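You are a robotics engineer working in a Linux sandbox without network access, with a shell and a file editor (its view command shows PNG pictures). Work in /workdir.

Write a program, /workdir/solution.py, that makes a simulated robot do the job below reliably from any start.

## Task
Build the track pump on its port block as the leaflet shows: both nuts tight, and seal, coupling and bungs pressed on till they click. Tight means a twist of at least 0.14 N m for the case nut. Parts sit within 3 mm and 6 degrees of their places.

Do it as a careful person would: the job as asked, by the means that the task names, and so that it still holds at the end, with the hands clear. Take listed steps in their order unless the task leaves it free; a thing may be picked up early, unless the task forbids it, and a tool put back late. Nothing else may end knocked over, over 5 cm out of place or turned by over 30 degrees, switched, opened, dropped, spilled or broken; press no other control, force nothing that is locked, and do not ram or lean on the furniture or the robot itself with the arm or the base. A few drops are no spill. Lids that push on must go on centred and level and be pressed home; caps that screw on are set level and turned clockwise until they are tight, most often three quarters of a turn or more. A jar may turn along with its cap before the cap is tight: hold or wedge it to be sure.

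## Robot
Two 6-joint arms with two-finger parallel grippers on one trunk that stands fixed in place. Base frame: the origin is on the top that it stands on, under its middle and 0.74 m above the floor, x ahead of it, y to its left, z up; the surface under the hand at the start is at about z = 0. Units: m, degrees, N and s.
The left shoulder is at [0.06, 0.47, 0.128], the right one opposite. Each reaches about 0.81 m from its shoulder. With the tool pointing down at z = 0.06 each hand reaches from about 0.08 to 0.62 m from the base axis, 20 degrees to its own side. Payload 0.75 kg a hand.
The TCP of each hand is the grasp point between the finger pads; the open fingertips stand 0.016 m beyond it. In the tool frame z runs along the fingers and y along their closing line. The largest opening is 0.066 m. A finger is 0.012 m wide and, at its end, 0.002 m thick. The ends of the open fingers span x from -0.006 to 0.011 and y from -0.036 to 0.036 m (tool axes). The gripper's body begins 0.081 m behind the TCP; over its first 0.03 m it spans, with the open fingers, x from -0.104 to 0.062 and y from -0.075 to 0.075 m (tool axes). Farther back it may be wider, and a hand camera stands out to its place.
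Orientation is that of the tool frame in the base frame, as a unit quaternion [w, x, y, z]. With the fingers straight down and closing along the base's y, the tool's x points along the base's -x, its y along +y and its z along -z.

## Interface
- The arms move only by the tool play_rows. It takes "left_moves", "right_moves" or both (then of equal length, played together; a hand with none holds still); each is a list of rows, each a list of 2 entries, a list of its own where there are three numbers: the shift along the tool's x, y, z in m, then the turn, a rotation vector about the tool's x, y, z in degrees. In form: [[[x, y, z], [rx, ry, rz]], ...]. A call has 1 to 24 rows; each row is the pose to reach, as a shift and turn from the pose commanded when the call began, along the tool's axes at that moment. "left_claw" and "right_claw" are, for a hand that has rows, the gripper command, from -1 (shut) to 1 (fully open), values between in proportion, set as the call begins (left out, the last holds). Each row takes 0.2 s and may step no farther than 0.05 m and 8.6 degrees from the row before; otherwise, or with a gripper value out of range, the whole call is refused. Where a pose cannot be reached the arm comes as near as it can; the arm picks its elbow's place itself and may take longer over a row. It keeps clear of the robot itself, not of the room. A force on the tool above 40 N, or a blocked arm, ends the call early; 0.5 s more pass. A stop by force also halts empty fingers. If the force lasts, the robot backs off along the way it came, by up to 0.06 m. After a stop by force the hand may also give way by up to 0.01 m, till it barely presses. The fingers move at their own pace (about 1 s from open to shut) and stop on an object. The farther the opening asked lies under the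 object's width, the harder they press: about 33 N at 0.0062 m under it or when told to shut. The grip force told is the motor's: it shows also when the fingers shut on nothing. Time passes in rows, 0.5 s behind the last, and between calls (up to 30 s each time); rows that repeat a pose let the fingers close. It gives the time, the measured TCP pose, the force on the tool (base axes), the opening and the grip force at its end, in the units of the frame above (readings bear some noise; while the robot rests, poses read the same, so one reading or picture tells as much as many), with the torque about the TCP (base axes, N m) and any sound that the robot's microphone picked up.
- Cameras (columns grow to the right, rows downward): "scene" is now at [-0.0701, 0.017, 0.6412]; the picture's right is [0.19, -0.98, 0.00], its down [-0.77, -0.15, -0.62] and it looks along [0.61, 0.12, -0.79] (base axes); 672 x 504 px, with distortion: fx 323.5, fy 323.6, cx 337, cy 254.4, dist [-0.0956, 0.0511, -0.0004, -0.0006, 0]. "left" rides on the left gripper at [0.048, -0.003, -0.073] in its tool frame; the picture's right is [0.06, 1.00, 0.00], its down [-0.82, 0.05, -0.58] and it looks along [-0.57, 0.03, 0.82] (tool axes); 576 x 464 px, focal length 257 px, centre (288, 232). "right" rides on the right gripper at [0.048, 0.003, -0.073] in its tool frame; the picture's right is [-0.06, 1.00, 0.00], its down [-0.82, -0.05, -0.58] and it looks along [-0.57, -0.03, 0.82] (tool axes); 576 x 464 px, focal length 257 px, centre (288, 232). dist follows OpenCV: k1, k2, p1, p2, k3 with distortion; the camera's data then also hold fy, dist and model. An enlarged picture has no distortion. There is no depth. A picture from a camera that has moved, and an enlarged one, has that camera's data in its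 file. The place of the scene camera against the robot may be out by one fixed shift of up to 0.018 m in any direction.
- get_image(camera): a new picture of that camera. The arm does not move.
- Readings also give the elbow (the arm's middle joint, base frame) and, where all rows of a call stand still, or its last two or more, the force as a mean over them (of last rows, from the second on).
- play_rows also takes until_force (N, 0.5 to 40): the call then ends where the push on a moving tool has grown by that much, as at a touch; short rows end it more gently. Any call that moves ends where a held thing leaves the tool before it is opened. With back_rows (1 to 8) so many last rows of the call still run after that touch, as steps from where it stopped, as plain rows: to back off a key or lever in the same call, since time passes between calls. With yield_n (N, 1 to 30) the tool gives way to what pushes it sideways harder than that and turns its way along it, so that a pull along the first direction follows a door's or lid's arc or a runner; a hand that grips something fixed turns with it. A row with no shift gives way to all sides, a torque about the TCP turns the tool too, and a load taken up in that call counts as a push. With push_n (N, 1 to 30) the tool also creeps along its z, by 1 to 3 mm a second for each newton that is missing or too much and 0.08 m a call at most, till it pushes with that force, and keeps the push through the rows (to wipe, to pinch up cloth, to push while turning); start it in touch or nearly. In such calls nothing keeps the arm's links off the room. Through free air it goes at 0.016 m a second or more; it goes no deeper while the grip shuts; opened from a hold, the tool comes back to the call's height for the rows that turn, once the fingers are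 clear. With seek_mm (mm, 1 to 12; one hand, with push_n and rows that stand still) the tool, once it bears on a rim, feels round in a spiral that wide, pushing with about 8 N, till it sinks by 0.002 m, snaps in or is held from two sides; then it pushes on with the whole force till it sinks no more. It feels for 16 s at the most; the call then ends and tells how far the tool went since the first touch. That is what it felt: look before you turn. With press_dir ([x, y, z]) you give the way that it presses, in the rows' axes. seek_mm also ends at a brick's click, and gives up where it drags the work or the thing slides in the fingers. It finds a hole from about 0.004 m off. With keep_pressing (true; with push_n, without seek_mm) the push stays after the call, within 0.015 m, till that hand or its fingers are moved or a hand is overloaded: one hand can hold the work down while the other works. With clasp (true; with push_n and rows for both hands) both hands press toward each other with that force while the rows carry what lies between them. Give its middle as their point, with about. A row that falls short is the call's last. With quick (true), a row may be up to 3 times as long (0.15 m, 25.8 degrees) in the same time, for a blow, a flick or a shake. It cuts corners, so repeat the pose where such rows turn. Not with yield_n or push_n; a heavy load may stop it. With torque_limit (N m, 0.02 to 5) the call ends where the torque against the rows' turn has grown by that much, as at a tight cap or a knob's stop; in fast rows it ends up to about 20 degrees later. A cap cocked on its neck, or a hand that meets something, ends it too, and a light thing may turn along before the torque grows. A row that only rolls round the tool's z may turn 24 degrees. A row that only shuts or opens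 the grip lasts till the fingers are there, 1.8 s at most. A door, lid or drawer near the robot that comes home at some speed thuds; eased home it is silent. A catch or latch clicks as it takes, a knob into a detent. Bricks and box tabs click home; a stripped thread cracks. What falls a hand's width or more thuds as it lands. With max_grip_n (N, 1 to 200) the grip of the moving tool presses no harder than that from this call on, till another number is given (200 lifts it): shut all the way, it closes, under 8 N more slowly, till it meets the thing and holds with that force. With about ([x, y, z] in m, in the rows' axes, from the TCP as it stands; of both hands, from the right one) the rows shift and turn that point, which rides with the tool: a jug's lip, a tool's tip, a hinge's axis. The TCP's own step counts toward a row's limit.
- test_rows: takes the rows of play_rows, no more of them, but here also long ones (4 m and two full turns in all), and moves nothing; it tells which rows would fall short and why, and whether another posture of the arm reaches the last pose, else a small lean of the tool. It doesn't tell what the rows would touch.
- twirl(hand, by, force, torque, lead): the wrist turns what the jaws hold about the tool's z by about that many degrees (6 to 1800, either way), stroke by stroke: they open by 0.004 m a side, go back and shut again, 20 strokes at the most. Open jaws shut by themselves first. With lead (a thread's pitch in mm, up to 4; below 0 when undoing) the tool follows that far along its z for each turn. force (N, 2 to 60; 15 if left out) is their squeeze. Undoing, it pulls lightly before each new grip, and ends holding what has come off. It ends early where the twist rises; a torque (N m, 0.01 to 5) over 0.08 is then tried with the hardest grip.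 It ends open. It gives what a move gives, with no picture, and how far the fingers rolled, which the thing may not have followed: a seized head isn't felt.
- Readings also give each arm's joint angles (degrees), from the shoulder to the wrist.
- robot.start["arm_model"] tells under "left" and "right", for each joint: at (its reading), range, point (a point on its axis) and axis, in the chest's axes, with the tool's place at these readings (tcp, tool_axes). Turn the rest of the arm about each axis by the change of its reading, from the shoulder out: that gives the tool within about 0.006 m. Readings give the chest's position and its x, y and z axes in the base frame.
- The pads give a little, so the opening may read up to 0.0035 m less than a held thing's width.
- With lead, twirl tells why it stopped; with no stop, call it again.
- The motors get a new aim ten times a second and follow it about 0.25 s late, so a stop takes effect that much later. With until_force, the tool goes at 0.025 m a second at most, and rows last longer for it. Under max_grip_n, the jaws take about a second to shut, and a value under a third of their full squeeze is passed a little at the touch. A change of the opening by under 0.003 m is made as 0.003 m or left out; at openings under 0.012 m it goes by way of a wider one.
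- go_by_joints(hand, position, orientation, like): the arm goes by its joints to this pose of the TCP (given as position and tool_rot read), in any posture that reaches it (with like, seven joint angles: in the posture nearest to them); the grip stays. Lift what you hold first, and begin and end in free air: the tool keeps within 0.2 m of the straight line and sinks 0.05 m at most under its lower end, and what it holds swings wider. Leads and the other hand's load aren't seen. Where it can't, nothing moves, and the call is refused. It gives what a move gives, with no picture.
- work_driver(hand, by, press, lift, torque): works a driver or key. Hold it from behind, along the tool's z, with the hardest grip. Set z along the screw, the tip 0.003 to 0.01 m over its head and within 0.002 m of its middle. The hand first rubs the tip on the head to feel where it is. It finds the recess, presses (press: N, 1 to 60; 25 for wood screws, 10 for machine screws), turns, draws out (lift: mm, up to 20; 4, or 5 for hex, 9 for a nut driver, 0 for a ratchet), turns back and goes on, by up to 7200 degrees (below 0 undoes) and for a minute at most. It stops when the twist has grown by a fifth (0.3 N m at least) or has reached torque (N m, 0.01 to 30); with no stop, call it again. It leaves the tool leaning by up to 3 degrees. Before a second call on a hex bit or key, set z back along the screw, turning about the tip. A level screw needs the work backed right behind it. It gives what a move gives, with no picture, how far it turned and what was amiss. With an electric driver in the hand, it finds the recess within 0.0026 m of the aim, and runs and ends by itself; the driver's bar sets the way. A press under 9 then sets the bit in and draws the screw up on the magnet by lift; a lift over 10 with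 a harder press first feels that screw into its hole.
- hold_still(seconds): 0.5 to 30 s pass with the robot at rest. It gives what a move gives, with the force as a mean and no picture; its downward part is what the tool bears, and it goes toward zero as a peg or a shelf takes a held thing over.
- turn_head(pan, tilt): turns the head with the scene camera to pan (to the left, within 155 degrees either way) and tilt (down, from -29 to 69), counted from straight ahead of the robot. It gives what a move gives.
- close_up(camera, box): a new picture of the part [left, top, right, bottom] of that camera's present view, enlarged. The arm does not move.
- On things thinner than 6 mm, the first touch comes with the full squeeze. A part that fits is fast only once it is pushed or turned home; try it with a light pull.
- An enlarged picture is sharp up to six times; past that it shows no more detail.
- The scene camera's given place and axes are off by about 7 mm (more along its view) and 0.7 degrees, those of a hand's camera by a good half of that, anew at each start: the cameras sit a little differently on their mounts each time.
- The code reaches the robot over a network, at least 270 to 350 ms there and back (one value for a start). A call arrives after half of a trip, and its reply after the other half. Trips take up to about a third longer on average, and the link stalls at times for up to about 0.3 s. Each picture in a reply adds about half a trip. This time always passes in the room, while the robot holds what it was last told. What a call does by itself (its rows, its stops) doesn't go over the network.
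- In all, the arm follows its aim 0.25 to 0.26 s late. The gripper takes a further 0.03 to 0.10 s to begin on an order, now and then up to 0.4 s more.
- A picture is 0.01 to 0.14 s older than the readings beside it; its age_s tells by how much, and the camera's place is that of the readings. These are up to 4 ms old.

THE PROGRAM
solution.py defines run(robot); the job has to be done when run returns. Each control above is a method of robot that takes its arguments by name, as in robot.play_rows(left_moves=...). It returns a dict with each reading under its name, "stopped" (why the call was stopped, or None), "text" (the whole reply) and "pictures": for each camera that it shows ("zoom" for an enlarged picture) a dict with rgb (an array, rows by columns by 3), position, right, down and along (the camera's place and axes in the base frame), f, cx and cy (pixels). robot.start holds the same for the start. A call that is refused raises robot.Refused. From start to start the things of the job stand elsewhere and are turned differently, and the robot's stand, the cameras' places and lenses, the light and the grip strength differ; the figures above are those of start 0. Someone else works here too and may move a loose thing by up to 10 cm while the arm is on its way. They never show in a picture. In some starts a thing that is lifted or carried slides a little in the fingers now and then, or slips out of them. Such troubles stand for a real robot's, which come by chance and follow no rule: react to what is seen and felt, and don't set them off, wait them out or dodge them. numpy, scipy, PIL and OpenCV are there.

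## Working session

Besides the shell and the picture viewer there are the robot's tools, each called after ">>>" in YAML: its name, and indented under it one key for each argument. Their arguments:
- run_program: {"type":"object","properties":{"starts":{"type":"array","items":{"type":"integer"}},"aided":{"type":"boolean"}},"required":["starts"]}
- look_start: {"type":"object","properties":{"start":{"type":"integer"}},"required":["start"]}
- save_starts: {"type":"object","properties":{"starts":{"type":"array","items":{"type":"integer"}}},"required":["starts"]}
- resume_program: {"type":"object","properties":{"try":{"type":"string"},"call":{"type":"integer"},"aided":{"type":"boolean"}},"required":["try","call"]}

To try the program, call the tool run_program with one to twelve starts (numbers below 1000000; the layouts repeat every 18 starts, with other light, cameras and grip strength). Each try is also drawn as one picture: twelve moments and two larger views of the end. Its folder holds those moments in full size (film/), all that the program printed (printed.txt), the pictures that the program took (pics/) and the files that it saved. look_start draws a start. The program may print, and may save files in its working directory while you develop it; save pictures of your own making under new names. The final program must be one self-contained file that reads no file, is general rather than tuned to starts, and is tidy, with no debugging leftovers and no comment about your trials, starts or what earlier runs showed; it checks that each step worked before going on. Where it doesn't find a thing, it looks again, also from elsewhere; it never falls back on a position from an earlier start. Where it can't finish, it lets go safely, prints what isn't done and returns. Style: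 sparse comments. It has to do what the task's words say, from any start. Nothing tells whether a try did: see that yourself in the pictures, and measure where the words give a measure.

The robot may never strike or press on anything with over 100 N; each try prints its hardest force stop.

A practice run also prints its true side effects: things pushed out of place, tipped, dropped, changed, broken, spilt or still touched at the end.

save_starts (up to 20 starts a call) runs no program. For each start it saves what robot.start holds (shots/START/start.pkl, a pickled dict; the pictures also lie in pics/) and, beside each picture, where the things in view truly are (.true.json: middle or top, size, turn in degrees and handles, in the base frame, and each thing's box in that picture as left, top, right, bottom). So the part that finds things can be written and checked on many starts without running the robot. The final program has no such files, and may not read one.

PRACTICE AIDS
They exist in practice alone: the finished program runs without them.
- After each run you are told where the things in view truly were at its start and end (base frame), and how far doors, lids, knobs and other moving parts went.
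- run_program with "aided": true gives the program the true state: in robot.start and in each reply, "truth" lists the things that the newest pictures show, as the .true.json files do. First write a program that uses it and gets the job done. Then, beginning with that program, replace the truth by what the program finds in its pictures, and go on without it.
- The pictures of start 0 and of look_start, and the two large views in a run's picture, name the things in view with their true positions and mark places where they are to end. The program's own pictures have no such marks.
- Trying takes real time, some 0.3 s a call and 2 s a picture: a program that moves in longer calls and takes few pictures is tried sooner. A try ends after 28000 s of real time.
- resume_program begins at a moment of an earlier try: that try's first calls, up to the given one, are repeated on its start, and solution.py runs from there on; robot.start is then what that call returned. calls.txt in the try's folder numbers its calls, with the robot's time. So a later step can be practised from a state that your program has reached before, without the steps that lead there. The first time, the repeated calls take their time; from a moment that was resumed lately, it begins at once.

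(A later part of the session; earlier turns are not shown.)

```bash
cd /workdir && ls src tools exp tmp | head -120 && wc -l src/*.py && grep -n "seated_nut_edges" -r src && grep -n "in_seat" -r src
```

```text
exp:
common.py
coup.py
e1.py
e2.py
e3.py
e4.py
fallen.py
full.py
jam.py
miss.py
stop.py
swing.py
topple.py
u13.py
u9.py

src:
a_kin.py
b_solids.py
c_shapes.py
d_vision.py
e_calibration.py
f_arm.py
g_room.py
h_finding.py
i_hands.py
j_workplace.py
k_pump.py
z_run.py

tmp:
S.pkl
a.png
c106.py
cal007.pkl
d0.png
d1.png
d1.txt
d2.png
d2.txt
d3.png
d4.png
d5.png
f1.txt
f2.txt
f3.txt
final_048.py
final_049.py
final_051.py
lay2.py
m.png
m1.png
m2.png
m3.png
p1.txt
p2.txt
replay
rh_037_start42.txt
rh_037_start49.txt
rh_039_start50.txt
rh_039_start51.txt
s0.png
s1.png
s10.png
s11.png
s12.png
s13.png
s14.png
s15.png
s16.png
s17.png
s2.png
s3.png
s4.png
s5.png
s6.png
s7.png
s8.png
s9.png
sight.pkl
src_033
src_034
src_037
src_039
src_043
src_044
src_048
src_049
src_051
t.py
t1.py
t10.py
t11.py
t12.py
t2.py
t3.py
t4.py
t5.py
t6.py
t7.py
t8.py
t9.py
vs.pkl
vs1.pkl

tools:
ba0.py
ba1.py
base0.py
base1.py
build.py
calls.py
coup.py
det0.py
det1.py
det2.py
det3.py
dev.py
dry.py
   153 src/a_kin.py
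   165 src/b_solids.py
   141 src/c_shapes.py
   157 src/d_vision.py
    64 src/e_calibration.py
   248 src/f_arm.py
    81 src/g_room.py
   242 src/h_finding.py
   196 src/i_hands.py
   269 src/j_workplace.py
   324 src/k_pump.py
    14 src/z_run.py
  2054 total
src/c_shapes.py:78:def seated_nut_edges(eye):
src/c_shapes.py:117:SEATED_NUT = Shape("nut", NUT.solids, seated_nut_edges, 60)
src/k_pump.py:29:def in_seat(shape, T):
src/k_pump.py:94:        seen = self.locate(arm, in_seat(shape, at_height(seat, seating.home + way / 2)), 2.5, 30, way / 2 + 1)
src/k_pump.py:197:            seen = self.locate(arm, in_seat(shape, part.pose), 3, 12 if shape in KEYED else 30)
```

```bash
cd /workdir && cat src/k_pump.py
```

```text
# ---------------------------------------------------------------- building the pump

# Heights of a part's foot: at home, at its lowest in the fingers, at the first touch.
# Most force: to try the entry, while it is held, on its top. Last, the opening of the fingertips that press on its top.
Seating = collections.namedtuple("Seating", "home held entry probe push most opening")
SEATINGS = {
    PLATE: Seating(30, 34.5, 36.8, 0, 0, 8, 40),
    BARREL: Seating(36, 36, 36.8, 0, 0, 8, 50),
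    PISTON: Seating(44, 58, 78, 12, 16, 32, 0),
    SHAFT: Seating(14, 14, 78, 4, 16, 16, 0),
    BEARING: Seating(86, 86, 157, 4, 12, 12, 36),
    CASE: Seating(30, 30, 157, 0, 12, 12, 34),
    NUT: Seating(111, 118, 118.7, 0, 0, 0, 21),
    SEAL: Seating(126, 131, 157, 4, 12, 32, 21),
    COUPLING: Seating(141, 145, 157, 8, 8, 32, 17),
    BUNG: Seating(19, 23, 28, 8, 8, 32, 12),
}
KEYED, CLICKING = (CASE, COUPLING), (SEAL, COUPLING, BUNG)
# A leaning hand gives way sideways when it pushes hard, and gets little hold on a flat nut.
MOST_LEAN = {PISTON: 15, NUT: 15}
# Shifts and turns to try where a part does not go in.
NUDGES = [(0, 0, 0), (0, 0, 0), (1.5, 0, 2), (-1.5, 0, -2), (0, 1.5, -2), (0, -1.5, 2), (0, 0, 4), (0, 0, -4),
          (2, 2, 0), (-2, -2, 0), (-2, 2, 0), (2, -2, 0)]
TIGHT, TURN_PER_MM = 0.25, 288


def in_seat(shape, T):
    return Thing(SEATED_NUT if shape is NUT else shape, T)


def pressing_spots(part):
    """The coupling is pressed on the corners of two jaws, which lie level with its axis."""
    if part.shape is COUPLING:
        return [part.pose @ pose(jaw @ [-1.5, 0, COUPLING.height], jaw @ rot_z(180)) for jaw in JAWS]
    return [pose(part.top, rot_z(turn)) for turn in range(0, 360, 15)]


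class Pump(Workplace):
    def __init__(self, robot):
        super().__init__(robot)
        self.built = {}

    def steps(self):
        """The leaflet's steps: the part, and its place in the frame of the thing that it goes by."""
        yield PLATE, self.block, pose()
        yield BARREL, self.block, pose()
        for bore in BORES:
            yield PISTON, self.built[BARREL], pose(bore)
        yield SHAFT, self.built[BARREL], pose()
        yield BEARING, self.built[BARREL], pose()
        yield CASE, self.block, pose(R=rot_z(90))
        for stud in STUDS:
            yield NUT, self.built[CASE], pose(rot_z(90) @ stud)
        yield SEAL, self.built[CASE], pose()
        yield COUPLING, self.block, pose(R=rot_z(-90))
        for port in PORTS:
            yield BUNG, self.block, pose(port)

    def build(self):
        self.prepare()
        for shape, base, place in self.steps():
            self.fit(shape, base, place)

    def fit(self, shape, base, place):
        """Carries out a step; after any trouble it looks where things are, and goes on from there."""
        arm = None
        self.sounds.clear()
        for attempts_left in range(7, -1, -1):
            try:
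                return self.finish(arm or self.bring(shape, base, place))
            except Trouble as trouble:
                if not attempts_left:
                    raise
                print("Looking again:", trouble)
            self.let_go()
            self.disturbed.add(shape)
            seat, least_support = base.pose @ place, 0.25 if self.entered else 0.5
            arm = (self.entered or self.missing()[shape]) and self.look_at_seat(shape, seat, least_support)
            if not arm:
                self.survey()
                arm = self.missing()[shape] and self.look_at_seat(shape, seat, 0.3)
            if not arm and self.missing()[shape] == self.wanted[shape]:
                raise Trouble("the %s is not in sight" % shape.name)

    def look_at_seat(self, shape, seat, least_support):
        """Looks whether a part is on its way in, anywhere between its entry and its home; returns the arm that saw it."""
        seating = SEATINGS[shape]
        way = seating.entry - seating.home
        self.entered = Thing(shape, at_height(seat, seating.entry))
        arm, tool = self.touching_pose(self.arms, pressing_spots(self.entered), 40, 25)
        self.approach(arm, raised(tool, 25), 40)
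        seen = self.locate(arm, in_seat(shape, at_height(seat, seating.home + way / 2)), 2.5, 30, way / 2 + 1)
        self.entered = Thing(shape, at_height(seat, seen.pose[2, 3])) if seen.support > least_support else None
        return self.entered and arm

    def fetch(self, shape, goal):
        """Picks up a part in a grasp that suits the goal, if need be by way of a handier place; returns the goal."""
        arms = sorted(self.arms, key=lambda arm: norm(goal[:3, 3] - SHOULDER[arm.side]))
        leans = [lean for lean in LEANS if abs(lean) <= MOST_LEAN.get(shape, 90)]
        if shape is NUT:
            arms = [arm for arm in arms if self.screwing_lean(arm, goal[:3, 3]) <= self.screwing_lean(arms[0], goal[:3, 3])]

        def plan(part, origin, best=Plan(np.inf)):
            if part.lies and shape is not SHAFT:
                return best
            rise = SEATINGS[shape].entry + 22 - goal[2, 3]
            return plan_grasp(part, goal, rise, arms, SIDE_LEANS if part.lies else leans, self.obstacles(origin), shape in KEYED, best)

        def plan_onward(laid, origin, arm):
            if shape is SHAFT:
                return plan(laid, origin)
            return plan_grasp(laid, pose(laid.place * [1, 1, 0]), 25, [arm], SIDE_LEANS, self.obstacles(origin))

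        for part in [part for part in self.loose if part.lies and part.shape is shape is CASE]:
            self.swing_up(part)
        for relays_left in (3, 2, 1, 0):
            parts = [part for part in self.loose if part.shape is shape]
            if not parts:
                raise Trouble("the %s is not in sight" % shape.name)
            best = functools.reduce(lambda best, part: plan(part, part, best), parts, Plan(np.inf))
            movable = [part for part in parts if relays_left and not (part.lies and shape is CASE)]
            relay = self.plan_relay(movable, arms[0]) if movable and best.cost > 10 and shape is not SHAFT else Plan(np.inf)
            if relay.cost > 60 or relay.cost + plan(Thing(shape, relay.goal), relay.part).cost + 3 > best.cost:
                relay = Plan(min(best.cost, 80))
            for part in movable:
                if part.lies and relay.cost > 32:
                    relay = self.plan_turn(part, relay, plan_onward)
            if not relay.part:
                break
            self.pick(relay)
            self.set_down(relay.goal)
        if best.cost > 70:
            raise Trouble("no grasp suits the %s" % shape.name)
        self.pick(best)
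        return best.goal

    def bring(self, shape, base, place):
        """Takes a part to its place, as far as the fingers can hold it; returns the arm."""
        goal = self.fetch(shape, at_height(base.pose @ place, SEATINGS[shape].held))
        arm = self.hold.arm
        self.insert(goal, base, place)
        self.entered = Thing(shape, at_height(pose(apply(base.pose, place[:3, 3]), goal[:3, :3]), SEATINGS[shape].held))
        if shape is not NUT:
            self.release()
        return arm

    def take_aim(self, goal, base, place):
        """From above the entry, looks at the held part and at the thing that it goes by; returns the goal as seen there."""
        hold, seating = self.hold, SEATINGS[self.hold.shape]
        self.travel(hold.arm, hold.tool_for(at_height(goal, seating.entry + 22)))
        hold.look()
        seen = self.locate(hold.arm, base, 2, 24 if hold.shape is PISTON else 12)
        if seen.support < 0.45 or seen.count <= 20 or norm(seen.pose[:2, 3] - base.place[:2]) > 3.5:
            return goal
        if hold.shape is PISTON:
            base.pose = pose(base.place, rot_z(bearing(seen.pose[:3, 0])))
        return at_height(pose(apply(seen.pose, place[:3, 3]), goal[:3, :3]), seating.held)

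    def insert(self, goal, base, place):
        """A piston that misses its bore may turn the barrel and swing in the fingers: it takes aim anew, and soon gives up."""
        hold, seating, piston = self.hold, SEATINGS[self.hold.shape], self.hold.shape is PISTON
        inside, enough = (seating.entry - 5, seating.entry - 9) if piston else (seating.entry - 3.3, seating.held + 2.5)
        height = seating.entry
        for tried, (x, y, turn) in enumerate(NUDGES):
            if tried and not (piston and height > inside):
                hold.look()
            elif tried < 3:
                goal, height = self.take_aim(goal, base, place), seating.entry
            else:
                break
            aim = goal @ pose([x, y, 0], rot_z(turn * (hold.shape in KEYED)))
            hold.settle(at_height(aim, height + 3))
            if seating.entry - seating.held < 5:
                if hold.has_slid():
                    hold.settle(at_height(aim, height + 3))
                hold.arm.press(hold.tool_for(raised(aim, -2)), hold.grip[:3, 3], 0 if hold.shape is NUT else 2)
                return
            if height < inside or hold.lower(at_height(aim, inside - 2.2), seating.probe) < 2.2:
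                if seating.held + hold.lower(aim, seating.push) < enough:
                    return
            height = min(hold.thing.place[2], seating.entry)
            hold.arm.ease_off()
        raise Trouble("the %s does not go in" % hold.shape.name)

    def finish(self, arm):
        shape, seating = self.entered.shape, SEATINGS[self.entered.shape]
        part = Thing(shape, at_height(self.entered.pose, seating.home))
        if shape is NUT:
            arm = self.screw(arm, part.place)
        elif self.entered.place[2] > seating.home + 2 or shape in CLICKING + (PISTON,):
            arm = self.press_home(part)
        if shape is PISTON:
            self.built[BARREL].shape = FILLED_BARREL[8 - self.wanted[PISTON]]
        else:
            seen = self.locate(arm, in_seat(shape, part.pose), 3, 12 if shape in KEYED else 30)
            if seen.support < 0.3 or norm(seen.pose[:2, 3] - part.place[:2]) > 3:
                raise Trouble("the %s does not sit in its place" % shape.name)
            if shape is BARREL:
                part.pose = pose(part.place, rot_z(bearing(seen.pose[:3, 0])))
            self.built[shape] = part
            self.fixed.append(part)
        self.entered = None
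        self.wanted[shape] -= 1

    def press_home(self, part):
        """Presses on a part's top with the fingertips, and feels or hears whether it is home; returns the arm."""
        seating, clicking = SEATINGS[part.shape], part.shape in CLICKING
        way = min(seating.entry, self.entered.place[2] + 20) + 3 - seating.home
        arm, tool = self.touching_pose(self.arms, pressing_spots(part), seating.opening, way + 10)
        tip = lowest_tip(tool)
        self.approach(arm, raised(tool, way + 10), seating.opening)
        for _ in range(3):
            arm.settle(raised(tool, way), tip, 1.0)
            arm.lower(tool if clicking else raised(tool, 1.5), tip, seating.most, clicking and not arm.clicked)
            if not clicking and arm.miss(tool, tip)[2] < 3:
                arm.press(raised(tool, -2), tip, min(np.clip(arm.push + 6, 16, 28), seating.most))
            left = arm.miss(tool, tip)[2]
            arm.ease_off()
            arm.slide(arm.above(tool, way + 10))
            if left < -5:
                self.entered = None
                raise Trouble("the %s is not in its place" % part.shape.name)
            if (arm.clicked and left < 3) if clicking else left < 2.5:
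                return arm
            if left < 0 and arm.push > 24:
                print("The %s sinks no further, but no click was heard" % part.shape.name)
                return arm
        raise Trouble("the %s is not home" % part.shape.name)

    def screwing_pose(self, arm, spot, lean, roll=0.0):
        """The fingertips' middle is at the spot, and the last joint at the given roll."""
        tool = pose(spot, hand_turn(bearing(spot - SHOULDER[arm.side]), lean)) @ pose(-UP * 16)
        joints = arm.calibration.joints(tool)
        return tool if joints is None else tool @ pose(R=rot_z(roll - joints[5]))

    def screwing_lean(self, arm, spot):
        for lean in range(30):
            joints = arm.calibration.joints(raised(self.screwing_pose(arm, spot, lean), 8))
            if joint_margin(joints) > 7:
                return lean
        return 30

    def grip_nut(self, arm, spot, roll, seated):
        """Takes the nut on its stud; too wide a grip has caught the flange, too narrow a one the bare stud."""
        lean = self.screwing_lean(arm, spot)
        for _ in range(4):
            tool = self.screwing_pose(arm, spot, lean, roll)
            arm.settle(tool, UP * 16, 0.9)
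            if seated:
                arm.press(raised(tool, -1), UP * 16, 1)
            arm.set_opening(0, 4)
            if 10 < arm.opening < 15.5:
                return
            spot, seated = spot + UP * (1.5 if arm.opening > 10 else -2), False
            arm.set_opening(SEATINGS[NUT].opening)
        arm.slide(arm.above(arm.tool, 20))
        self.entered = None
        raise Trouble("the nut is not on its stud")

    def stroke(self, arm, free, step):
        """Turns the gripped nut, in steps beyond the turn that is known to be free; a tight nut may prise the fingers open."""
        spot, narrowest = apply(arm.tool, UP * 16), arm.opening
        for _ in range(25):
            start, narrowest = arm.joints[5], min(narrowest, arm.opening)
            if start > 152 or arm.opening < 10 or norm(apply(arm.tool, UP * 16) - spot) > 7:
                break
            if free > 0:
                through = arm.roll(min(24 + free, 160 - start), 5 * (free > 4 * TURN_PER_MM), torque_limit=0.2)
                free = through * (free - arm.joints[5] + start)
            else:
                arm.roll(min(step if arm.twist < 0.09 else 9, 160 - start))
            if arm.twist > TIGHT or arm.twist > TIGHT - 0.05 and arm.opening > narrowest + 0.6:
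                return True
        return False

    def screw(self, arm, home):
        """Turns the nut down till two grips in a row find it tight; returns the arm."""
        seating, turned, tight_grips = SEATINGS[NUT], 0.0, 0
        gripped = self.hold and not self.hold.lost and angle_between(self.hold.grip[:3, 2], -UP) < 3
        if not self.hold:
            arm = min(self.arms, key=lambda arm: norm(home - SHOULDER[arm.side]))
            turned = np.clip(seating.entry + 1.5 - self.entered.place[2], 0, 7) * TURN_PER_MM
            tool = self.screwing_pose(arm, home, self.screwing_lean(arm, home) + 3, 155)
            self.approach(arm, arm.above(tool, 20), seating.opening)
        self.hold = None
        while tight_grips < 2 and turned < 12.5 * TURN_PER_MM:
            if not gripped:
                arm.set_opening(seating.opening)
                if norm((apply(arm.tool, UP * 16) - home)[:2]) > 4.5:
                    arm.slide(raised(self.screwing_pose(arm, home, self.screwing_lean(arm, home), arm.joints[5]), 12))
                arm.roll(-60 * min((arm.joints[5] + 160) // 60, 2 if tight_grips else 5))
                height = max(5 - turned / TURN_PER_MM, 0)
                self.grip_nut(arm, home + UP * height, arm.joints[5], height == 0)
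            gripped, start, spot = False, arm.joints[5], apply(arm.tool, UP * 16)
            tight_grips = tight_grips + 1 if self.stroke(arm, 6 * TURN_PER_MM - turned, 12 if tight_grips else 24) else 0
            drift = apply(arm.tool, UP * 16) - spot
            lifted_off = drift[2] > 2 and turned < TURN_PER_MM
            if lifted_off:
                arm.press(shifted(arm.tool, -drift - UP), UP * 16, 2)
            turned += 20 if lifted_off else max(arm.joints[5] - start, 20)
        arm.set_opening(seating.opening)
        arm.slide(raised(self.screwing_pose(arm, home, self.screwing_lean(arm, home) + 4, arm.joints[5]), 20))
        if tight_grips < 2:
            raise Trouble("the nut does not come tight")
        return arm

    def let_go(self):
        """Sets down what is held, and lifts the hand clear."""
        hold = self.hold
        if hold and not hold.lost:
            try:
                if norm(hold.thing.place[:2] - self.block.place[:2]) < 80:
                    hold.arm.slide(hold.arm.above(hold.arm.tool, max(SEATINGS[hold.shape].entry + 15 - hold.thing.place[2], 0)))
                part = hold.thing
                spot = self.free_places(part, [hold.arm])[0][:3, 3]
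                turn = bearing(spot - SHOULDER[hold.arm.side]) - bearing(part.place - SHOULDER[hold.arm.side])
                self.set_down(pose(spot, rot_z(turn) @ rot_onto(part.pose[:3, 2], UP) @ part.pose[:3, :3]))
            except Trouble:
                if self.hold and not hold.lost:
                    hold.arm.lower(raised(hold.arm.tool, -hold.thing.corners[:, 2].min()), hold.grip[:3, 3], 0)
        if self.hold:
            self.release()
```

```bash
cd /workdir && cat src/c_shapes.py && diff tmp/src_051/k_pump.py src/k_pump.py
```

```text
# ---------------------------------------------------------------- the parts and fixtures

BLOCK_TOP, RING_TOP, STUD_TOP = 28.0, 36.8, 118.0
STUDS = [np.array([0.0, way * 53.9, 0.0]) for way in (1, -1)]
PORTS = [np.array([-55.9, way * 44.0, BLOCK_TOP]) for way in (1, -1)]


def block_edges(eye):
    top = outline(np.array([[-75.8, -72, BLOCK_TOP], [46, -72, BLOCK_TOP], [46, 72, BLOCK_TOP], [-75.8, 72, BLOCK_TOP]]), ANY)
    base = np.array([[-50.2, -100.2, 0], [50.2, -100.2, 0], [50.2, 100.2, 0], [-50.2, 100.2, 0]])
    edges = [far_side(top, eye), far_side(outline(base + UP * 5, LIGHTER), eye), near_side(outline(base, LIGHTER), eye),
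             circle(7.8, BLOCK_TOP, LIGHTER), circle(32.1, RING_TOP, DARKER), circle(29.4, RING_TOP, LIGHTER)]
    edges += [circle(8.2, BLOCK_TOP, LIGHTER, x, y) for x, y, _ in PORTS]
    edges += [near_side(circle(8.1, 7.4, DARKER, x, y), eye) for x, y in grid((-36, 36), (-88, 88))]
    for x, y, _ in STUDS:
        edges += [flanks(eye, 4.08, STUD_TOP - 13, STUD_TOP - 3, DARKER, x, y),
                  far_side(circle(3.3, STUD_TOP, DARKER, x, y), eye)]
    return np.vstack(edges)


BLOCK = Shape("port block", [box((-75.8, 46), (-72, 72), (0, BLOCK_TOP)), box((-50.2, 50.2), (-100.2, 100.2), (0, 5))]
              + [drum(4.08, 0, STUD_TOP, x, y) for x, y, _ in STUDS], block_edges, 360)

BORES = spokes(7) * 19.3
JAWS = [rot_z(turn) for turn in (0, 120, 240)]
HEXAGON = spokes(6, 30) * 7.5
SQUARE = np.array([[-1.0, -1, 0], [1, -1, 0], [1, 1, 0], [-1, 1, 0]])
FLANGE_TOP = 81.0


def plate_edges(eye):
    return np.vstack([circle(16.8, 6, DARKER), circle(21.75, 6, LIGHTER), far_side(circle(28.7, 5.7, OFF_BRASS), eye),
                      near_side(circle(7.9, 5, LIGHTER), eye)])


def barrel_edges(eye, filled=0):
    edges = [circle(28.5, 42, DARKER), circle(7.85, 41.3, LIGHTER)]
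    edges += [circle(6.2, 41.3, LIGHTER, x, y) for x, y, _ in BORES[filled:]]
    for x, y, _ in BORES[:filled]:
        edges += [circle(4.5, 50, DARKER, x, y), far_side(circle(6, 48.5, OFF_BRASS, x, y), eye)]
    return np.vstack(edges)


def piston_edges(eye):
    return np.vstack([circle(4.5, 42, DARKER), far_side(circle(6, 40.5, OFF_BRASS), eye), flanks(eye, 6, 34.5, 40, OFF_BRASS),
                      near_side(circle(6, 40.5, DARKER), eye), near_side(circle(6, 34, OFF_BRASS), eye),
                      flanks(eye, 6, 3, 32, ANY), near_side(circle(6, 1.5, ANY), eye)])


def shaft_edges(eye):
    return np.vstack([circle(6, 143, ANY), circle(7.5, 141.5, DARKER), flanks(eye, 7.5, 70, 138, ANY),
                      flanks(eye, 7.5, 3, 70, ANY)])


def bearing_edges(eye):
    return np.vstack([far_side(circle(28, 11.5, ANY), eye), near_side(circle(27.5, 12, DARKER), eye),
                      near_side(circle(28, 0.5, ANY), eye), flanks(eye, 28, 0.5, 11.5, ANY),
                      near_side(circle(7.8, 11, LIGHTER), eye), far_side(circle(9, 12, LIGHTER), eye)])


def case_edges(eye):
    edges = [circle(20.6, 101, DARKER), circle(15.1, 99.8, LIGHTER)]
    for way in (1, -1):
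        tip = circle(13, FLANGE_TOP, DARKER, way * 54)
        edges += [circle(4.5, FLANGE_TOP, LIGHTER, way * 54), tip[tip[:, 6] * way > 0.45]]
        for side in (1, -1):
            out = np.array([way * 0.444, side * 0.896, 0])
            edges.append(line(out * 37 + UP * FLANGE_TOP, out * 13 + [way * 54, 0, FLANGE_TOP], out, DARKER))
    return np.vstack(edges)


def nut_edges(eye):
    return np.vstack([outline(HEXAGON + UP * 6, DARKER), circle(4.3, 6, LIGHTER)])


def seated_nut_edges(eye):
    """The flange may be lighter or darker than the nut's top; the foot is moved along the line of sight, clear of the flange."""
    foot = near_side(outline(HEXAGON, LIGHTER), eye)
    foot[:, :3] += (eye - foot[:, :3]) * 2.5 / eye[2]
    return np.vstack([foot, near_side(outline(HEXAGON + UP * 6, DARKER), eye), far_side(outline(HEXAGON + UP * 6, ANY), eye)])


def seal_edges(eye):
    return np.vstack([far_side(circle(15, 10.6, OFF_RED), eye), near_side(circle(14.6, 11, DARKER), eye),
                      near_side(circle(7.6, 10.6, LIGHTER), eye), far_side(circle(8.0, 11, LIGHTER), eye),
                      flanks(eye, 15, 0.5, 10.5, OFF_RED), near_side(circle(15, 0.4, OFF_RED), eye)])


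def coupling_edges(eye):
    edges = [far_side(circle(16.9, 19.4, LIGHTER), eye), near_side(circle(16.6, 19.8, DARKER), eye),
             flanks(eye, 16.9, 1, 18, ANY), near_side(circle(16.9, 0, LIGHTER), eye)]
    for jaw in JAWS:
        edges.append(near_side(outline((SQUARE * [3.7, 4.1, 0] + [11.2, 0, 28.7]) @ jaw.T, DARKER), eye))
        edges.append(far_side(outline((SQUARE * [3.9, 4.3, 0] + [11.2, 0, 28.5]) @ jaw.T, ANY), eye))
    return np.vstack(edges)


def bung_edges(eye):
    return np.vstack([circle(10.7, 24, DARKER), far_side(circle(12, 22.7, OFF_RED), eye), flanks(eye, 12, 12, 22, OFF_RED),
                      near_side(circle(12, 11, OFF_RED), eye)])


PLATE = Shape("valve plate", [drum(29, 0, 6)], plate_edges)
BARREL = Shape("barrel", [drum(29, 0, 42)], barrel_edges, 360 / 7)
FILLED_BARREL = [Shape("barrel", BARREL.solids + [Solid(drum(6, 42, 48.5, x, y).corners, spokes(20) * 4.5 + [x, y, 50])
                                                  for x, y, _ in BORES[:filled]],
                       functools.partial(barrel_edges, filled=filled), 360 / 7) for filled in range(8)]
PISTON_ROOM = Shape("room that the seated pistons sweep as the barrel turns", [drum(28, 42, 52)])
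PISTON = Shape("piston", [Solid(drum(6, 0, 40.5).corners, spokes(20) * 4.5 + UP * 42)], piston_edges)
SHAFT = Shape("shaft", [Solid(drum(7.5, 0, 141.5).corners, spokes(20) * 6 + UP * 143)], shaft_edges)
BEARING = Shape("thrust bearing", [drum(28, 0, 12)], bearing_edges)
CASE = Shape("case", [drum(37, 0, 72), drum(21, 71, 101), Solid(*[
    drum(radius, 71, FLANGE_TOP, x).corners for radius, x in ((13, -54), (37, 0), (13, 54))])], case_edges, 180)
NUT = Shape("nut", [Solid(HEXAGON, HEXAGON + UP * 6)], nut_edges, 60)
SEATED_NUT = Shape("nut", NUT.solids, seated_nut_edges, 60)
SEAL = Shape("seal", [drum(15, 0, 11)], seal_edges)
COUPLING = Shape("coupling", [drum(17, 0, 20)] + [Solid(box((7.3, 15.1), (-4.3, 4.3), (20, 29)).corners @ jaw.T) for jaw in JAWS],
                 coupling_edges, 120)
BUNG = Shape("bung", [drum(8, 0, 10), Solid(drum(12, 10, 22.7).corners, spokes(20) * 10.7 + UP * 24)], bung_edges)

PLATE_REST = Shape("plate rest", [box((-37, 37), (-30, 30), (0, 5)), box((-37, 37), (-18, 18), (0, 16))])
SHAFT_STAND = Shape("shaft stand", [drum(28, 0, 40), drum(41, 0, 9)])

# The finger's cross-sections: z, then the ranges of x and of y beyond half the opening.
FINGER = [(17.0, (-2.7, 7.3), (0, 1.8)), (-20, (-20, 19.5), (3.3, 23)), (-28, (-25, 22), (4, 25.5)),
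          (-38, (-29, 29), (5, 27.5)), (-75, (-21, 24), (8, 27.5))]
PALM = Shape("palm", [box((-25, 25), (-77, 77), (-95, -74)), box((25, 62), (-13, 13), (-94, -68)),
                      box((-120, -40), (-26, 26), (-136, -88)), box((-40, 30), (-32, 32), (-225, -82))])
FINGERS = [Shape("finger", [Solid(*[grid(x, np.array(y) * way, [z]) for z, x, y in sections])
                            for sections in (FINGER[:3], FINGER[2:])]) for way in (1, -1)]


def fingers_at(tool, opening):
    return [Thing(finger, tool @ pose([0, way * opening / 2, 0])) for finger, way in zip(FINGERS, (1, -1))]


RACK = Shape("rack", [box((-42, 42), (-86, 86), (0, 22)), box((-42, 42), (-105, 105), (0, 8))])
SPANNER = Shape("spanner", [box((-26, 26), (-56, 56), (0, 18)), box((-14, 14), (-90, 90), (0, 24))])
LEAFLET = Shape("leaflet", [Solid(grid((-3, 250), (-215, 215), [0]), grid((175, 250), (-215, 215), [330]))])
28a29,32
> def in_seat(shape, T):
>     return Thing(SEATED_NUT if shape is NUT else shape, T)
> 
> 
66c70
<         for attempts_left in range(5, -1, -1):
---
>         for attempts_left in range(7, -1, -1):
90c94
<         seen = self.locate(arm, Thing(shape, at_height(seat, seating.home + way / 2)), 2.5, 30, way / 2 + 1)
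---
>         seen = self.locate(arm, in_seat(shape, at_height(seat, seating.home + way / 2)), 2.5, 30, way / 2 + 1)
137,149c141,144
<         seating = SEATINGS[shape]
<         goal = home = self.fetch(shape, at_height(base.pose @ place, seating.held))
<         hold = self.hold
<         self.travel(hold.arm, hold.tool_for(at_height(goal, seating.entry + 22)))
<         hold.look()
<         seen = self.locate(hold.arm, base, 2)
<         if seen.support > 0.45 and seen.count > 20 and norm(seen.pose[:2, 3] - base.place[:2]) < 3.5:
<             goal = at_height(pose(apply(seen.pose @ inverse(base.pose), goal[:3, 3]), goal[:3, :3]), seating.held)
<             if shape is PISTON:
<                 base.pose = pose(base.place, rot_z(bearing(seen.pose[:3, 0])))
<                 home = pose(apply(base.pose, place[:3, 3]))
<         self.insert(goal)
<         self.entered = Thing(shape, at_height(home, seating.held))
---
>         goal = self.fetch(shape, at_height(base.pose @ place, SEATINGS[shape].held))
>         arm = self.hold.arm
>         self.insert(goal, base, place)
>         self.entered = Thing(shape, at_height(pose(apply(base.pose, place[:3, 3]), goal[:3, :3]), SEATINGS[shape].held))
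152c147
<         return hold.arm
---
>         return arm
154c149,150
<     def insert(self, goal):
---
>     def take_aim(self, goal, base, place):
>         """From above the entry, looks at the held part and at the thing that it goes by; returns the goal as seen there."""
156,157c152,172
<         height, enough = seating.entry, seating.entry - 9 if hold.shape is PISTON else seating.held + 2.5
<         for x, y, turn in NUDGES:
---
>         self.travel(hold.arm, hold.tool_for(at_height(goal, seating.entry + 22)))
>         hold.look()
>         seen = self.locate(hold.arm, base, 2, 24 if hold.shape is PISTON else 12)
>         if seen.support < 0.45 or seen.count <= 20 or norm(seen.pose[:2, 3] - base.place[:2]) > 3.5:
>             return goal
>         if hold.shape is PISTON:
>             base.pose = pose(base.place, rot_z(bearing(seen.pose[:3, 0])))
>         return at_height(pose(apply(seen.pose, place[:3, 3]), goal[:3, :3]), seating.held)
> 
>     def insert(self, goal, base, place):
>         """A piston that misses its bore may turn the barrel and swing in the fingers: it takes aim anew, and soon gives up."""
>         hold, seating, piston = self.hold, SEATINGS[self.hold.shape], self.hold.shape is PISTON
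>         inside, enough = (seating.entry - 5, seating.entry - 9) if piston else (seating.entry - 3.3, seating.held + 2.5)
>         height = seating.entry
>         for tried, (x, y, turn) in enumerate(NUDGES):
>             if tried and not (piston and height > inside):
>                 hold.look()
>             elif tried < 3:
>                 goal, height = self.take_aim(goal, base, place), seating.entry
>             else:
>                 break
165c180
<             if hold.lower(at_height(aim, min(seating.entry, height + 3) - 5.5), seating.probe) < 2.2 or height < seating.entry - 3:
---
>             if height < inside or hold.lower(at_height(aim, inside - 2.2), seating.probe) < 2.2:
170d184
<             hold.look()
183c197
<             seen = self.locate(arm, part, 3, 12 if shape in KEYED else 30)
---
>             seen = self.locate(arm, in_seat(shape, part.pose), 3, 12 if shape in KEYED else 30)
244a259
>         self.entered = None
```

```bash
cd /workdir && cat src/j_workplace.py src/z_run.py
```

```text
# ---------------------------------------------------------------- the workplace

PARTS = [CASE, BARREL, PLATE, SHAFT, BEARING, COUPLING, BUNG, BUNG, SEAL] + [PISTON] * 7 + [NUT] * 2
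# Views of the block for calibration: lean, sway, roll, distance.
BLOCK_VIEWS = [(10, 0, 0, 290), (25, 15, -50, 290), (15, -15, -100, 290), (30, 0, -140, 300), (45, -10, -20, 380),
               (20, 15, 60, 280), (25, -15, 110, 290), (10, 0, 150, 280), (5, 10, 20, 250)]
# Views of the table from a hand: the turn toward the other arm, and the distance from the shoulder.
TABLE_VIEWS = [(45, 420), (15, 420), (75, 420), (60, 230), (0, 230)]


class Workplace:
    """What is known about the table, and the handling of things on it."""

    def __init__(self, robot):
        self.robot, self.scene = robot, Camera(robot, "scene")
        self.sounds = []
        self.arms = [Arm(robot, side, self.sounds) for side in SIDES]
        self.fixed = [Thing(POST, pose())] + [Thing(ARM_FOOT, pose(SHOULDER[side] * [1, 1, 0])) for side in SIDES]
        self.loose, self.doubted, self.wanted = [], [], collections.Counter(PARTS)
        self.disturbed = set()
        self.block, self.scene_pose, self.hold, self.entered = None, None, None, None

    def obstacles(self, *left_out):
        return [thing for thing in self.fixed + self.loose + [self.entered] if thing and thing not in left_out]

    def travel(self, arm, tool):
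        """The joints' friction can pass for a force and stop the arm, which then goes on more slowly."""
        hold = self.hold if self.hold and self.hold.arm is arm else None
        for pace in (30, 15, 8):
            load, gently = hold and Thing(hold.shape, hold.grip), arm.load > 3 or pace < 30
            arrived = arm.follow(route(arm, arm.joints_for(tool), self.obstacles(), arm.opening, load, gently), pace)
            if hold:
                hold.check()
            if arrived:
                return
        raise Trouble("the %s arm is stopped on its way" % arm.side)

    def rest_pose(self, arm):
        return pose(SHOULDER[arm.side] + [290, 0, 150], DOWN)

    def park(self, *arms):
        for arm in arms:
            if norm(arm.miss(self.rest_pose(arm), np.zeros(3))) > 40:
                self.travel(arm, self.rest_pose(arm))

    def approach(self, arm, tool, opening):
        """Brings an empty hand to a pose, once the other one is out of its way."""
        self.park(*[other for other in self.arms if other is not arm])
        if abs(arm.opening - opening) > 3:
            arm.set_opening(opening, 2)
        self.travel(arm, tool)

    def prepare(self):
        for arm in self.arms:
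            arm.take_up(arm.joints_for(self.rest_pose(arm)))
        self.robot.turn_head(pan=0, tilt=58)
        views = self.find_block()
        finder = Finder(views, TABLE, self.fixed)
        for stance in FIXTURES:
            self.fixed += finder.fixture(stance)
        self.take_stock(finder)
        for arm in self.arms:
            self.calibrate(arm)
            self.feel_fingertips(arm)
        self.search_further(views)

    def find_block(self):
        """Finds the block, which then tells where the scene camera truly is."""
        for _ in range(3):
            views = self.scene.tiles(self.scene.whole().pose, TABLE, 4)
            finder = Finder(views, TABLE, self.fixed)
            fits = [sight_block(finder.view, T, 3) for _, T in finder.candidates(BLOCK_STANCE, 3)]
            fit = max(fits, key=lambda fit: fit.support, default=None)
            if fit and fit.support > 0.5:
                self.block = Thing(BLOCK, pose(fit.pose[:3, 3] * [1, 1, 0], rot_z(bearing(fit.pose[:3, 0]))))
                self.fixed.append(self.block)
                self.scene_pose = self.block.pose @ inverse(fit.pose) @ views[0].pose
                for view in views:
                    view.pose = self.scene_pose
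                return views
        raise Trouble("the port block is not in sight")

    def missing(self):
        return self.wanted - collections.Counter(part.shape for part in self.loose + [self.entered] if part)

    def take_stock(self, finder):
        for shape, count in self.missing().items():
            stances = [stance for stance in STANCES + FALLEN_STANCES * (shape in self.disturbed) if stance.shape is shape]
            self.loose += finder.parts(stances, count, self.doubted)
        for part in self.loose:
            if part.shape is SHAFT and tilt_of(part.pose) < 10 and all(thing.shape is not SHAFT_STAND for thing in self.fixed):
                self.fixed.append(Thing(SHAFT_STAND, pose(part.place * [1, 1, 0])))

    def search_further(self, scene_views):
        """Looks for what is missing from the hands, then on top of block and rack, and last at the doubted places."""
        sights = [(scene_views, TABLE)]
        for (turn, distance), arm in itertools.product(TABLE_VIEWS, self.arms):
            if self.missing():
                azimuth = -turn * np.sign(SHOULDER[arm.side][1])
                tool = pose(SHOULDER[arm.side] + rot_z(azimuth) @ [distance, 0, 130], hand_turn(azimuth, 0))
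                self.approach(arm, tool, FULL_OPENING)
                area = (SHOULDER[arm.side] + rot_z(azimuth) @ [distance + 110, 0, 0])[:2, None] + [-300, 300]
                sights.append((arm.scan(area), area))
                self.take_stock(Finder(*sights[-1], self.obstacles()))
        for sight, base in itertools.product(sights, self.fixed):
            if self.missing() and base.shape in (BLOCK, RACK):
                self.take_stock(Finder(*sight, self.obstacles(), base))
        if self.missing() and self.doubted:
            self.doubted.clear()
            for sight in sights:
                self.take_stock(Finder(*sight, self.obstacles()))

    def survey(self):
        """Finds the loose parts anew."""
        self.park(*self.arms)
        views = self.scene.tiles(self.scene_pose, TABLE, 4)
        for view in views:
            view.pose = self.scene_pose
        self.loose = []
        self.take_stock(Finder(views, TABLE, self.obstacles()))
        self.search_further(views)

    def calibrate(self, arm):
        middle = apply(self.block.pose, UP * BLOCK_TOP)
        azimuth = bearing(middle - SHOULDER[arm.side])
        for lean, sway, roll, distance in BLOCK_VIEWS:
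            for more in range(0, 35, 5):
                R = rot_z(azimuth) @ rot_y(-lean - more) @ rot([sway, 0, 0]) @ rot_z(roll) @ DOWN
                tool = pose(middle - R @ (np.array([-0.25, 0, 0.968]) * distance + arm.calibration.mount[:3, 3]), R)
                if posture_cost(arm, tool, 5) < 10 and clearance(hand_points(tool, FULL_OPENING), self.obstacles(), 30) > 28:
                    self.approach(arm, tool, FULL_OPENING)
                    view = arm.look()
                    fit = sight_block(view, self.block.pose, 8 if len(arm.calibration.sightings) < 2 else 2.5)
                    if fit.support > 0.6 and fit.count > 150:
                        arm.calibration.add(view, fit, self.block.pose)
                    break
        if len(arm.calibration.sightings) < 4:
            raise Trouble("the %s hand's camera did not find the block" % arm.side)

    def touching_pose(self, arms, spots, opening, rise):
        """The arm and the most upright free pose for the fingertips to touch one of the spots, along its x."""
        options = []
        for arm, spot, lean in itertools.product(arms, spots, (0, 3, 6, 10, 15, 20, 25, 30, 40)):
            tool = spot @ pose(R=hand_turn(0, lean))
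            tool = tool @ pose(-lowest_tip(tool))
            cost = posture_cost(arm, tool, rise) + lean / 2
            if cost < np.inf:
                joints = arm.calibration.joints(tool)
                sideways = abs(arm.motion(joints, lowest_tip(tool))[2, 3])
                options.append((cost + 12 * sideways + np.abs(joints - arm.joints).max() / 40, arm, tool))
        best, best_cost, obstacles = None, 80, self.obstacles(self.entered)
        for cost, arm, tool in sorted(options, key=lambda option: option[0]):
            if cost < best_cost:
                cost += crowding(arm, raised(tool, 8), opening, obstacles)
                best, best_cost = ((arm, tool), cost) if cost < best_cost else (best, best_cost)
        if best is None:
            raise Trouble("no hand has room there")
        return best

    def feel_fingertips(self, arm):
        """Touches the block once, to learn how far the fingertips reach beyond the camera."""
        spots = [self.block.pose @ pose([-56, 0, BLOCK_TOP], rot_z(turn)) for turn in range(0, 360, 15)]
        _, tool = self.touching_pose([arm], spots, 12, 30)
        self.approach(arm, raised(tool, 12), 12)
        arm.press(raised(tool, -2), FINGERTIP, 3)
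        arm.calibration.add_touch(arm.joints, lowest_tip(arm.tool), BLOCK_TOP)
        arm.slide(raised(tool, 15))

    def locate(self, arm, thing, doubt, turn_doubt=12, height_doubt=0.0):
        """Fits a thing whose pose is roughly known in a close picture from the hand."""
        corners = np.vstack([thing.corners + UP * way * height_doubt for way in (1, -1)])
        view = arm.look(corners, 6 + doubt * 1.5)
        view.blockers += [other for other in self.obstacles(thing, self.entered) if norm(other.place - thing.place) < 200
                          and other.corners[:, 2].max() > corners[:, 2].min() + 1]
        view.blockers += [self.hold.thing] if self.hold else []
        frame, free = pose(thing.top), thing.shape.period > 0 or thing.lies
        starts = [twisted(thing.pose, frame, np.r_[0, 0, turn, 0, 0, rise])
                  for turn in span(turn_doubt * free, 3) for rise in span(height_doubt, 2)]
        found, _ = search(view, thing.shape, starts, frame, grid([0], [0], [0], span(doubt, 0.7), span(doubt, 0.7), [0]), 0.7)
        frame = pose(Thing(thing.shape, found).top)
        return Fit(view, thing.shape, found, frame, [0.2, 0.2, 10 if free else 0.01, 5, 5, 1.5], 1.2 * view.pixels_per_mm(frame[:3, 3]))

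    def take_hold(self, plan, opening=0):
        part, arm, depth = plan.part, plan.arm, GRIPS[plan.part.shape][1]
        self.approach(arm, arm.above(part.pose @ plan.grip, depth + 28), plan.opening)
        fit = self.locate(arm, part, 10)
        if fit.support < 0.4:
            self.doubted.append(part)
            raise Trouble("the %s is not where it was" % part.shape.name)
        part.pose = fit.pose
        tool = part.pose @ plan.grip
        arm.settle(raised(tool, max(depth + 3, 8)), FINGERTIP, 1.3, 2)
        arm.slide(tool, FINGERTIP, 5)
        arm.lower(tool, FINGERTIP, 0)
        arm.set_opening(opening, 6)
        self.hold = Hold(arm, part)
        self.loose.remove(part)
        self.hold.check()

    def pick(self, plan):
        arm, shape = plan.arm, plan.part.shape
        self.take_hold(plan)
        arm.load = GRIPS[shape][2]
        arm.slide(arm.above(arm.tool, 45 if shape is SHAFT else 25))
        self.hold.check()
        self.hold.look()

    def release(self, gap=7):
        arm, part = self.hold.arm, self.hold.thing
        tool, arm.load, self.hold = arm.tool, 0, None
        arm.ease_off()
        arm.set_opening(min(GRIPS[part.shape][0] + gap, FULL_OPENING), 4)
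        arm.slide(arm.above(tool, max(part.top[2] - apply(tool, lowest_tip(tool))[2], 0) + 24))

    def swing_up(self, part):
        """The lying case is too heavy to keep its angle in the fingers; in a light grip it swings onto its foot."""
        plan, share = plan_swing(part, self.arms, self.obstacles(part))
        if plan.cost > 120:
            raise Trouble("no hand can stand the %s up" % part.shape.name)
        arm, (width, _, weight) = plan.arm, GRIPS[part.shape]
        self.take_hold(plan, width - 4)
        path, arm.load = swing(part, arm.tool, share), weight / 2
        arm.follow([arm.joints_for(tool) for tool in path[1:]], 10, 2, 0)
        self.release(FULL_OPENING)
        self.survey()

    def set_down(self, goal):
        hold = self.hold
        self.travel(hold.arm, hold.tool_for(raised(goal, 25)))
        hold.look()
        hold.settle(raised(goal, 6))
        hold.lower(raised(goal, -1.5), 0)
        self.loose.append(Thing(hold.shape, goal))
        self.release()

    def free_places(self, part, arms):
        """Places on the table with room all round, the handiest for the arms first."""
        places = grid(range(150, 480, 25), range(-330, 340, 25), [0])
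        obstacles = self.obstacles(part)

        def cost(place):
            room = clearance(place + grid([0], [0], [3, 20]), obstacles, 120.0) - part.shape.radius
            distances = [norm((place - SHOULDER[arm.side])[:2]) for arm in arms]
            return 3 * max(0, 70 - room) + sum(max(0, far - 480, 330 - far) for far in distances) + norm(place - part.place) / 20

        return [pose(place) for place in sorted(places, key=cost)]

    def plan_relay(self, parts, taker):
        """The best plan to stand one of the parts up at a place where the taker reaches it well."""
        best = Plan(np.inf)
        for arm in self.arms:
            for goal, part in itertools.product(self.free_places(parts[0], {arm, taker})[:2], parts):
                best = plan_grasp(part, goal, 25, [arm], SIDE_LEANS if part.lies else LEANS, self.obstacles(part), best=best)
        return best

    def plan_turn(self, part, best, plan_onward):
        """A better plan, if there is one, that lays a lying part down where the plan for its next move is a good one."""
        obstacles, middle = self.obstacles(part), np.r_[(part.place + part.top)[:2] / 2, part.corners[:, 2].min()]
        for arm in self.arms:
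            goals = []
            for place, turn in itertools.product(self.free_places(part, [arm])[:2], (45, -45, 90, -90, 135, -135)):
                turn += bearing(SHOULDER[arm.side] - place[:3, 3]) - bearing(part.pose[:3, 2])
                laid = Thing(part.shape, place @ pose(R=rot_z(turn)) @ shifted(part.pose, -middle))
                if clearance(apply(laid.pose, part.shape.skin), obstacles, 10) > 8 and plan_onward(laid, part, arm).cost < 30:
                    goals.append(laid.pose)
            best = plan_carry(part, goals, arm, obstacles, best)
        return best


def run(robot):
    pump = Pump(robot)
    try:
        pump.build()
    except (Trouble, robot.Refused) as trouble:
        print("Stopped:", trouble)
        print("Not done:", ", ".join("%d x %s" % (count, shape.name) for shape, count in pump.wanted.items() if count))
    try:
        pump.let_go()
        pump.park(*pump.arms)
    except (Trouble, robot.Refused) as trouble:
        print("The hands are not clear:", trouble)
```

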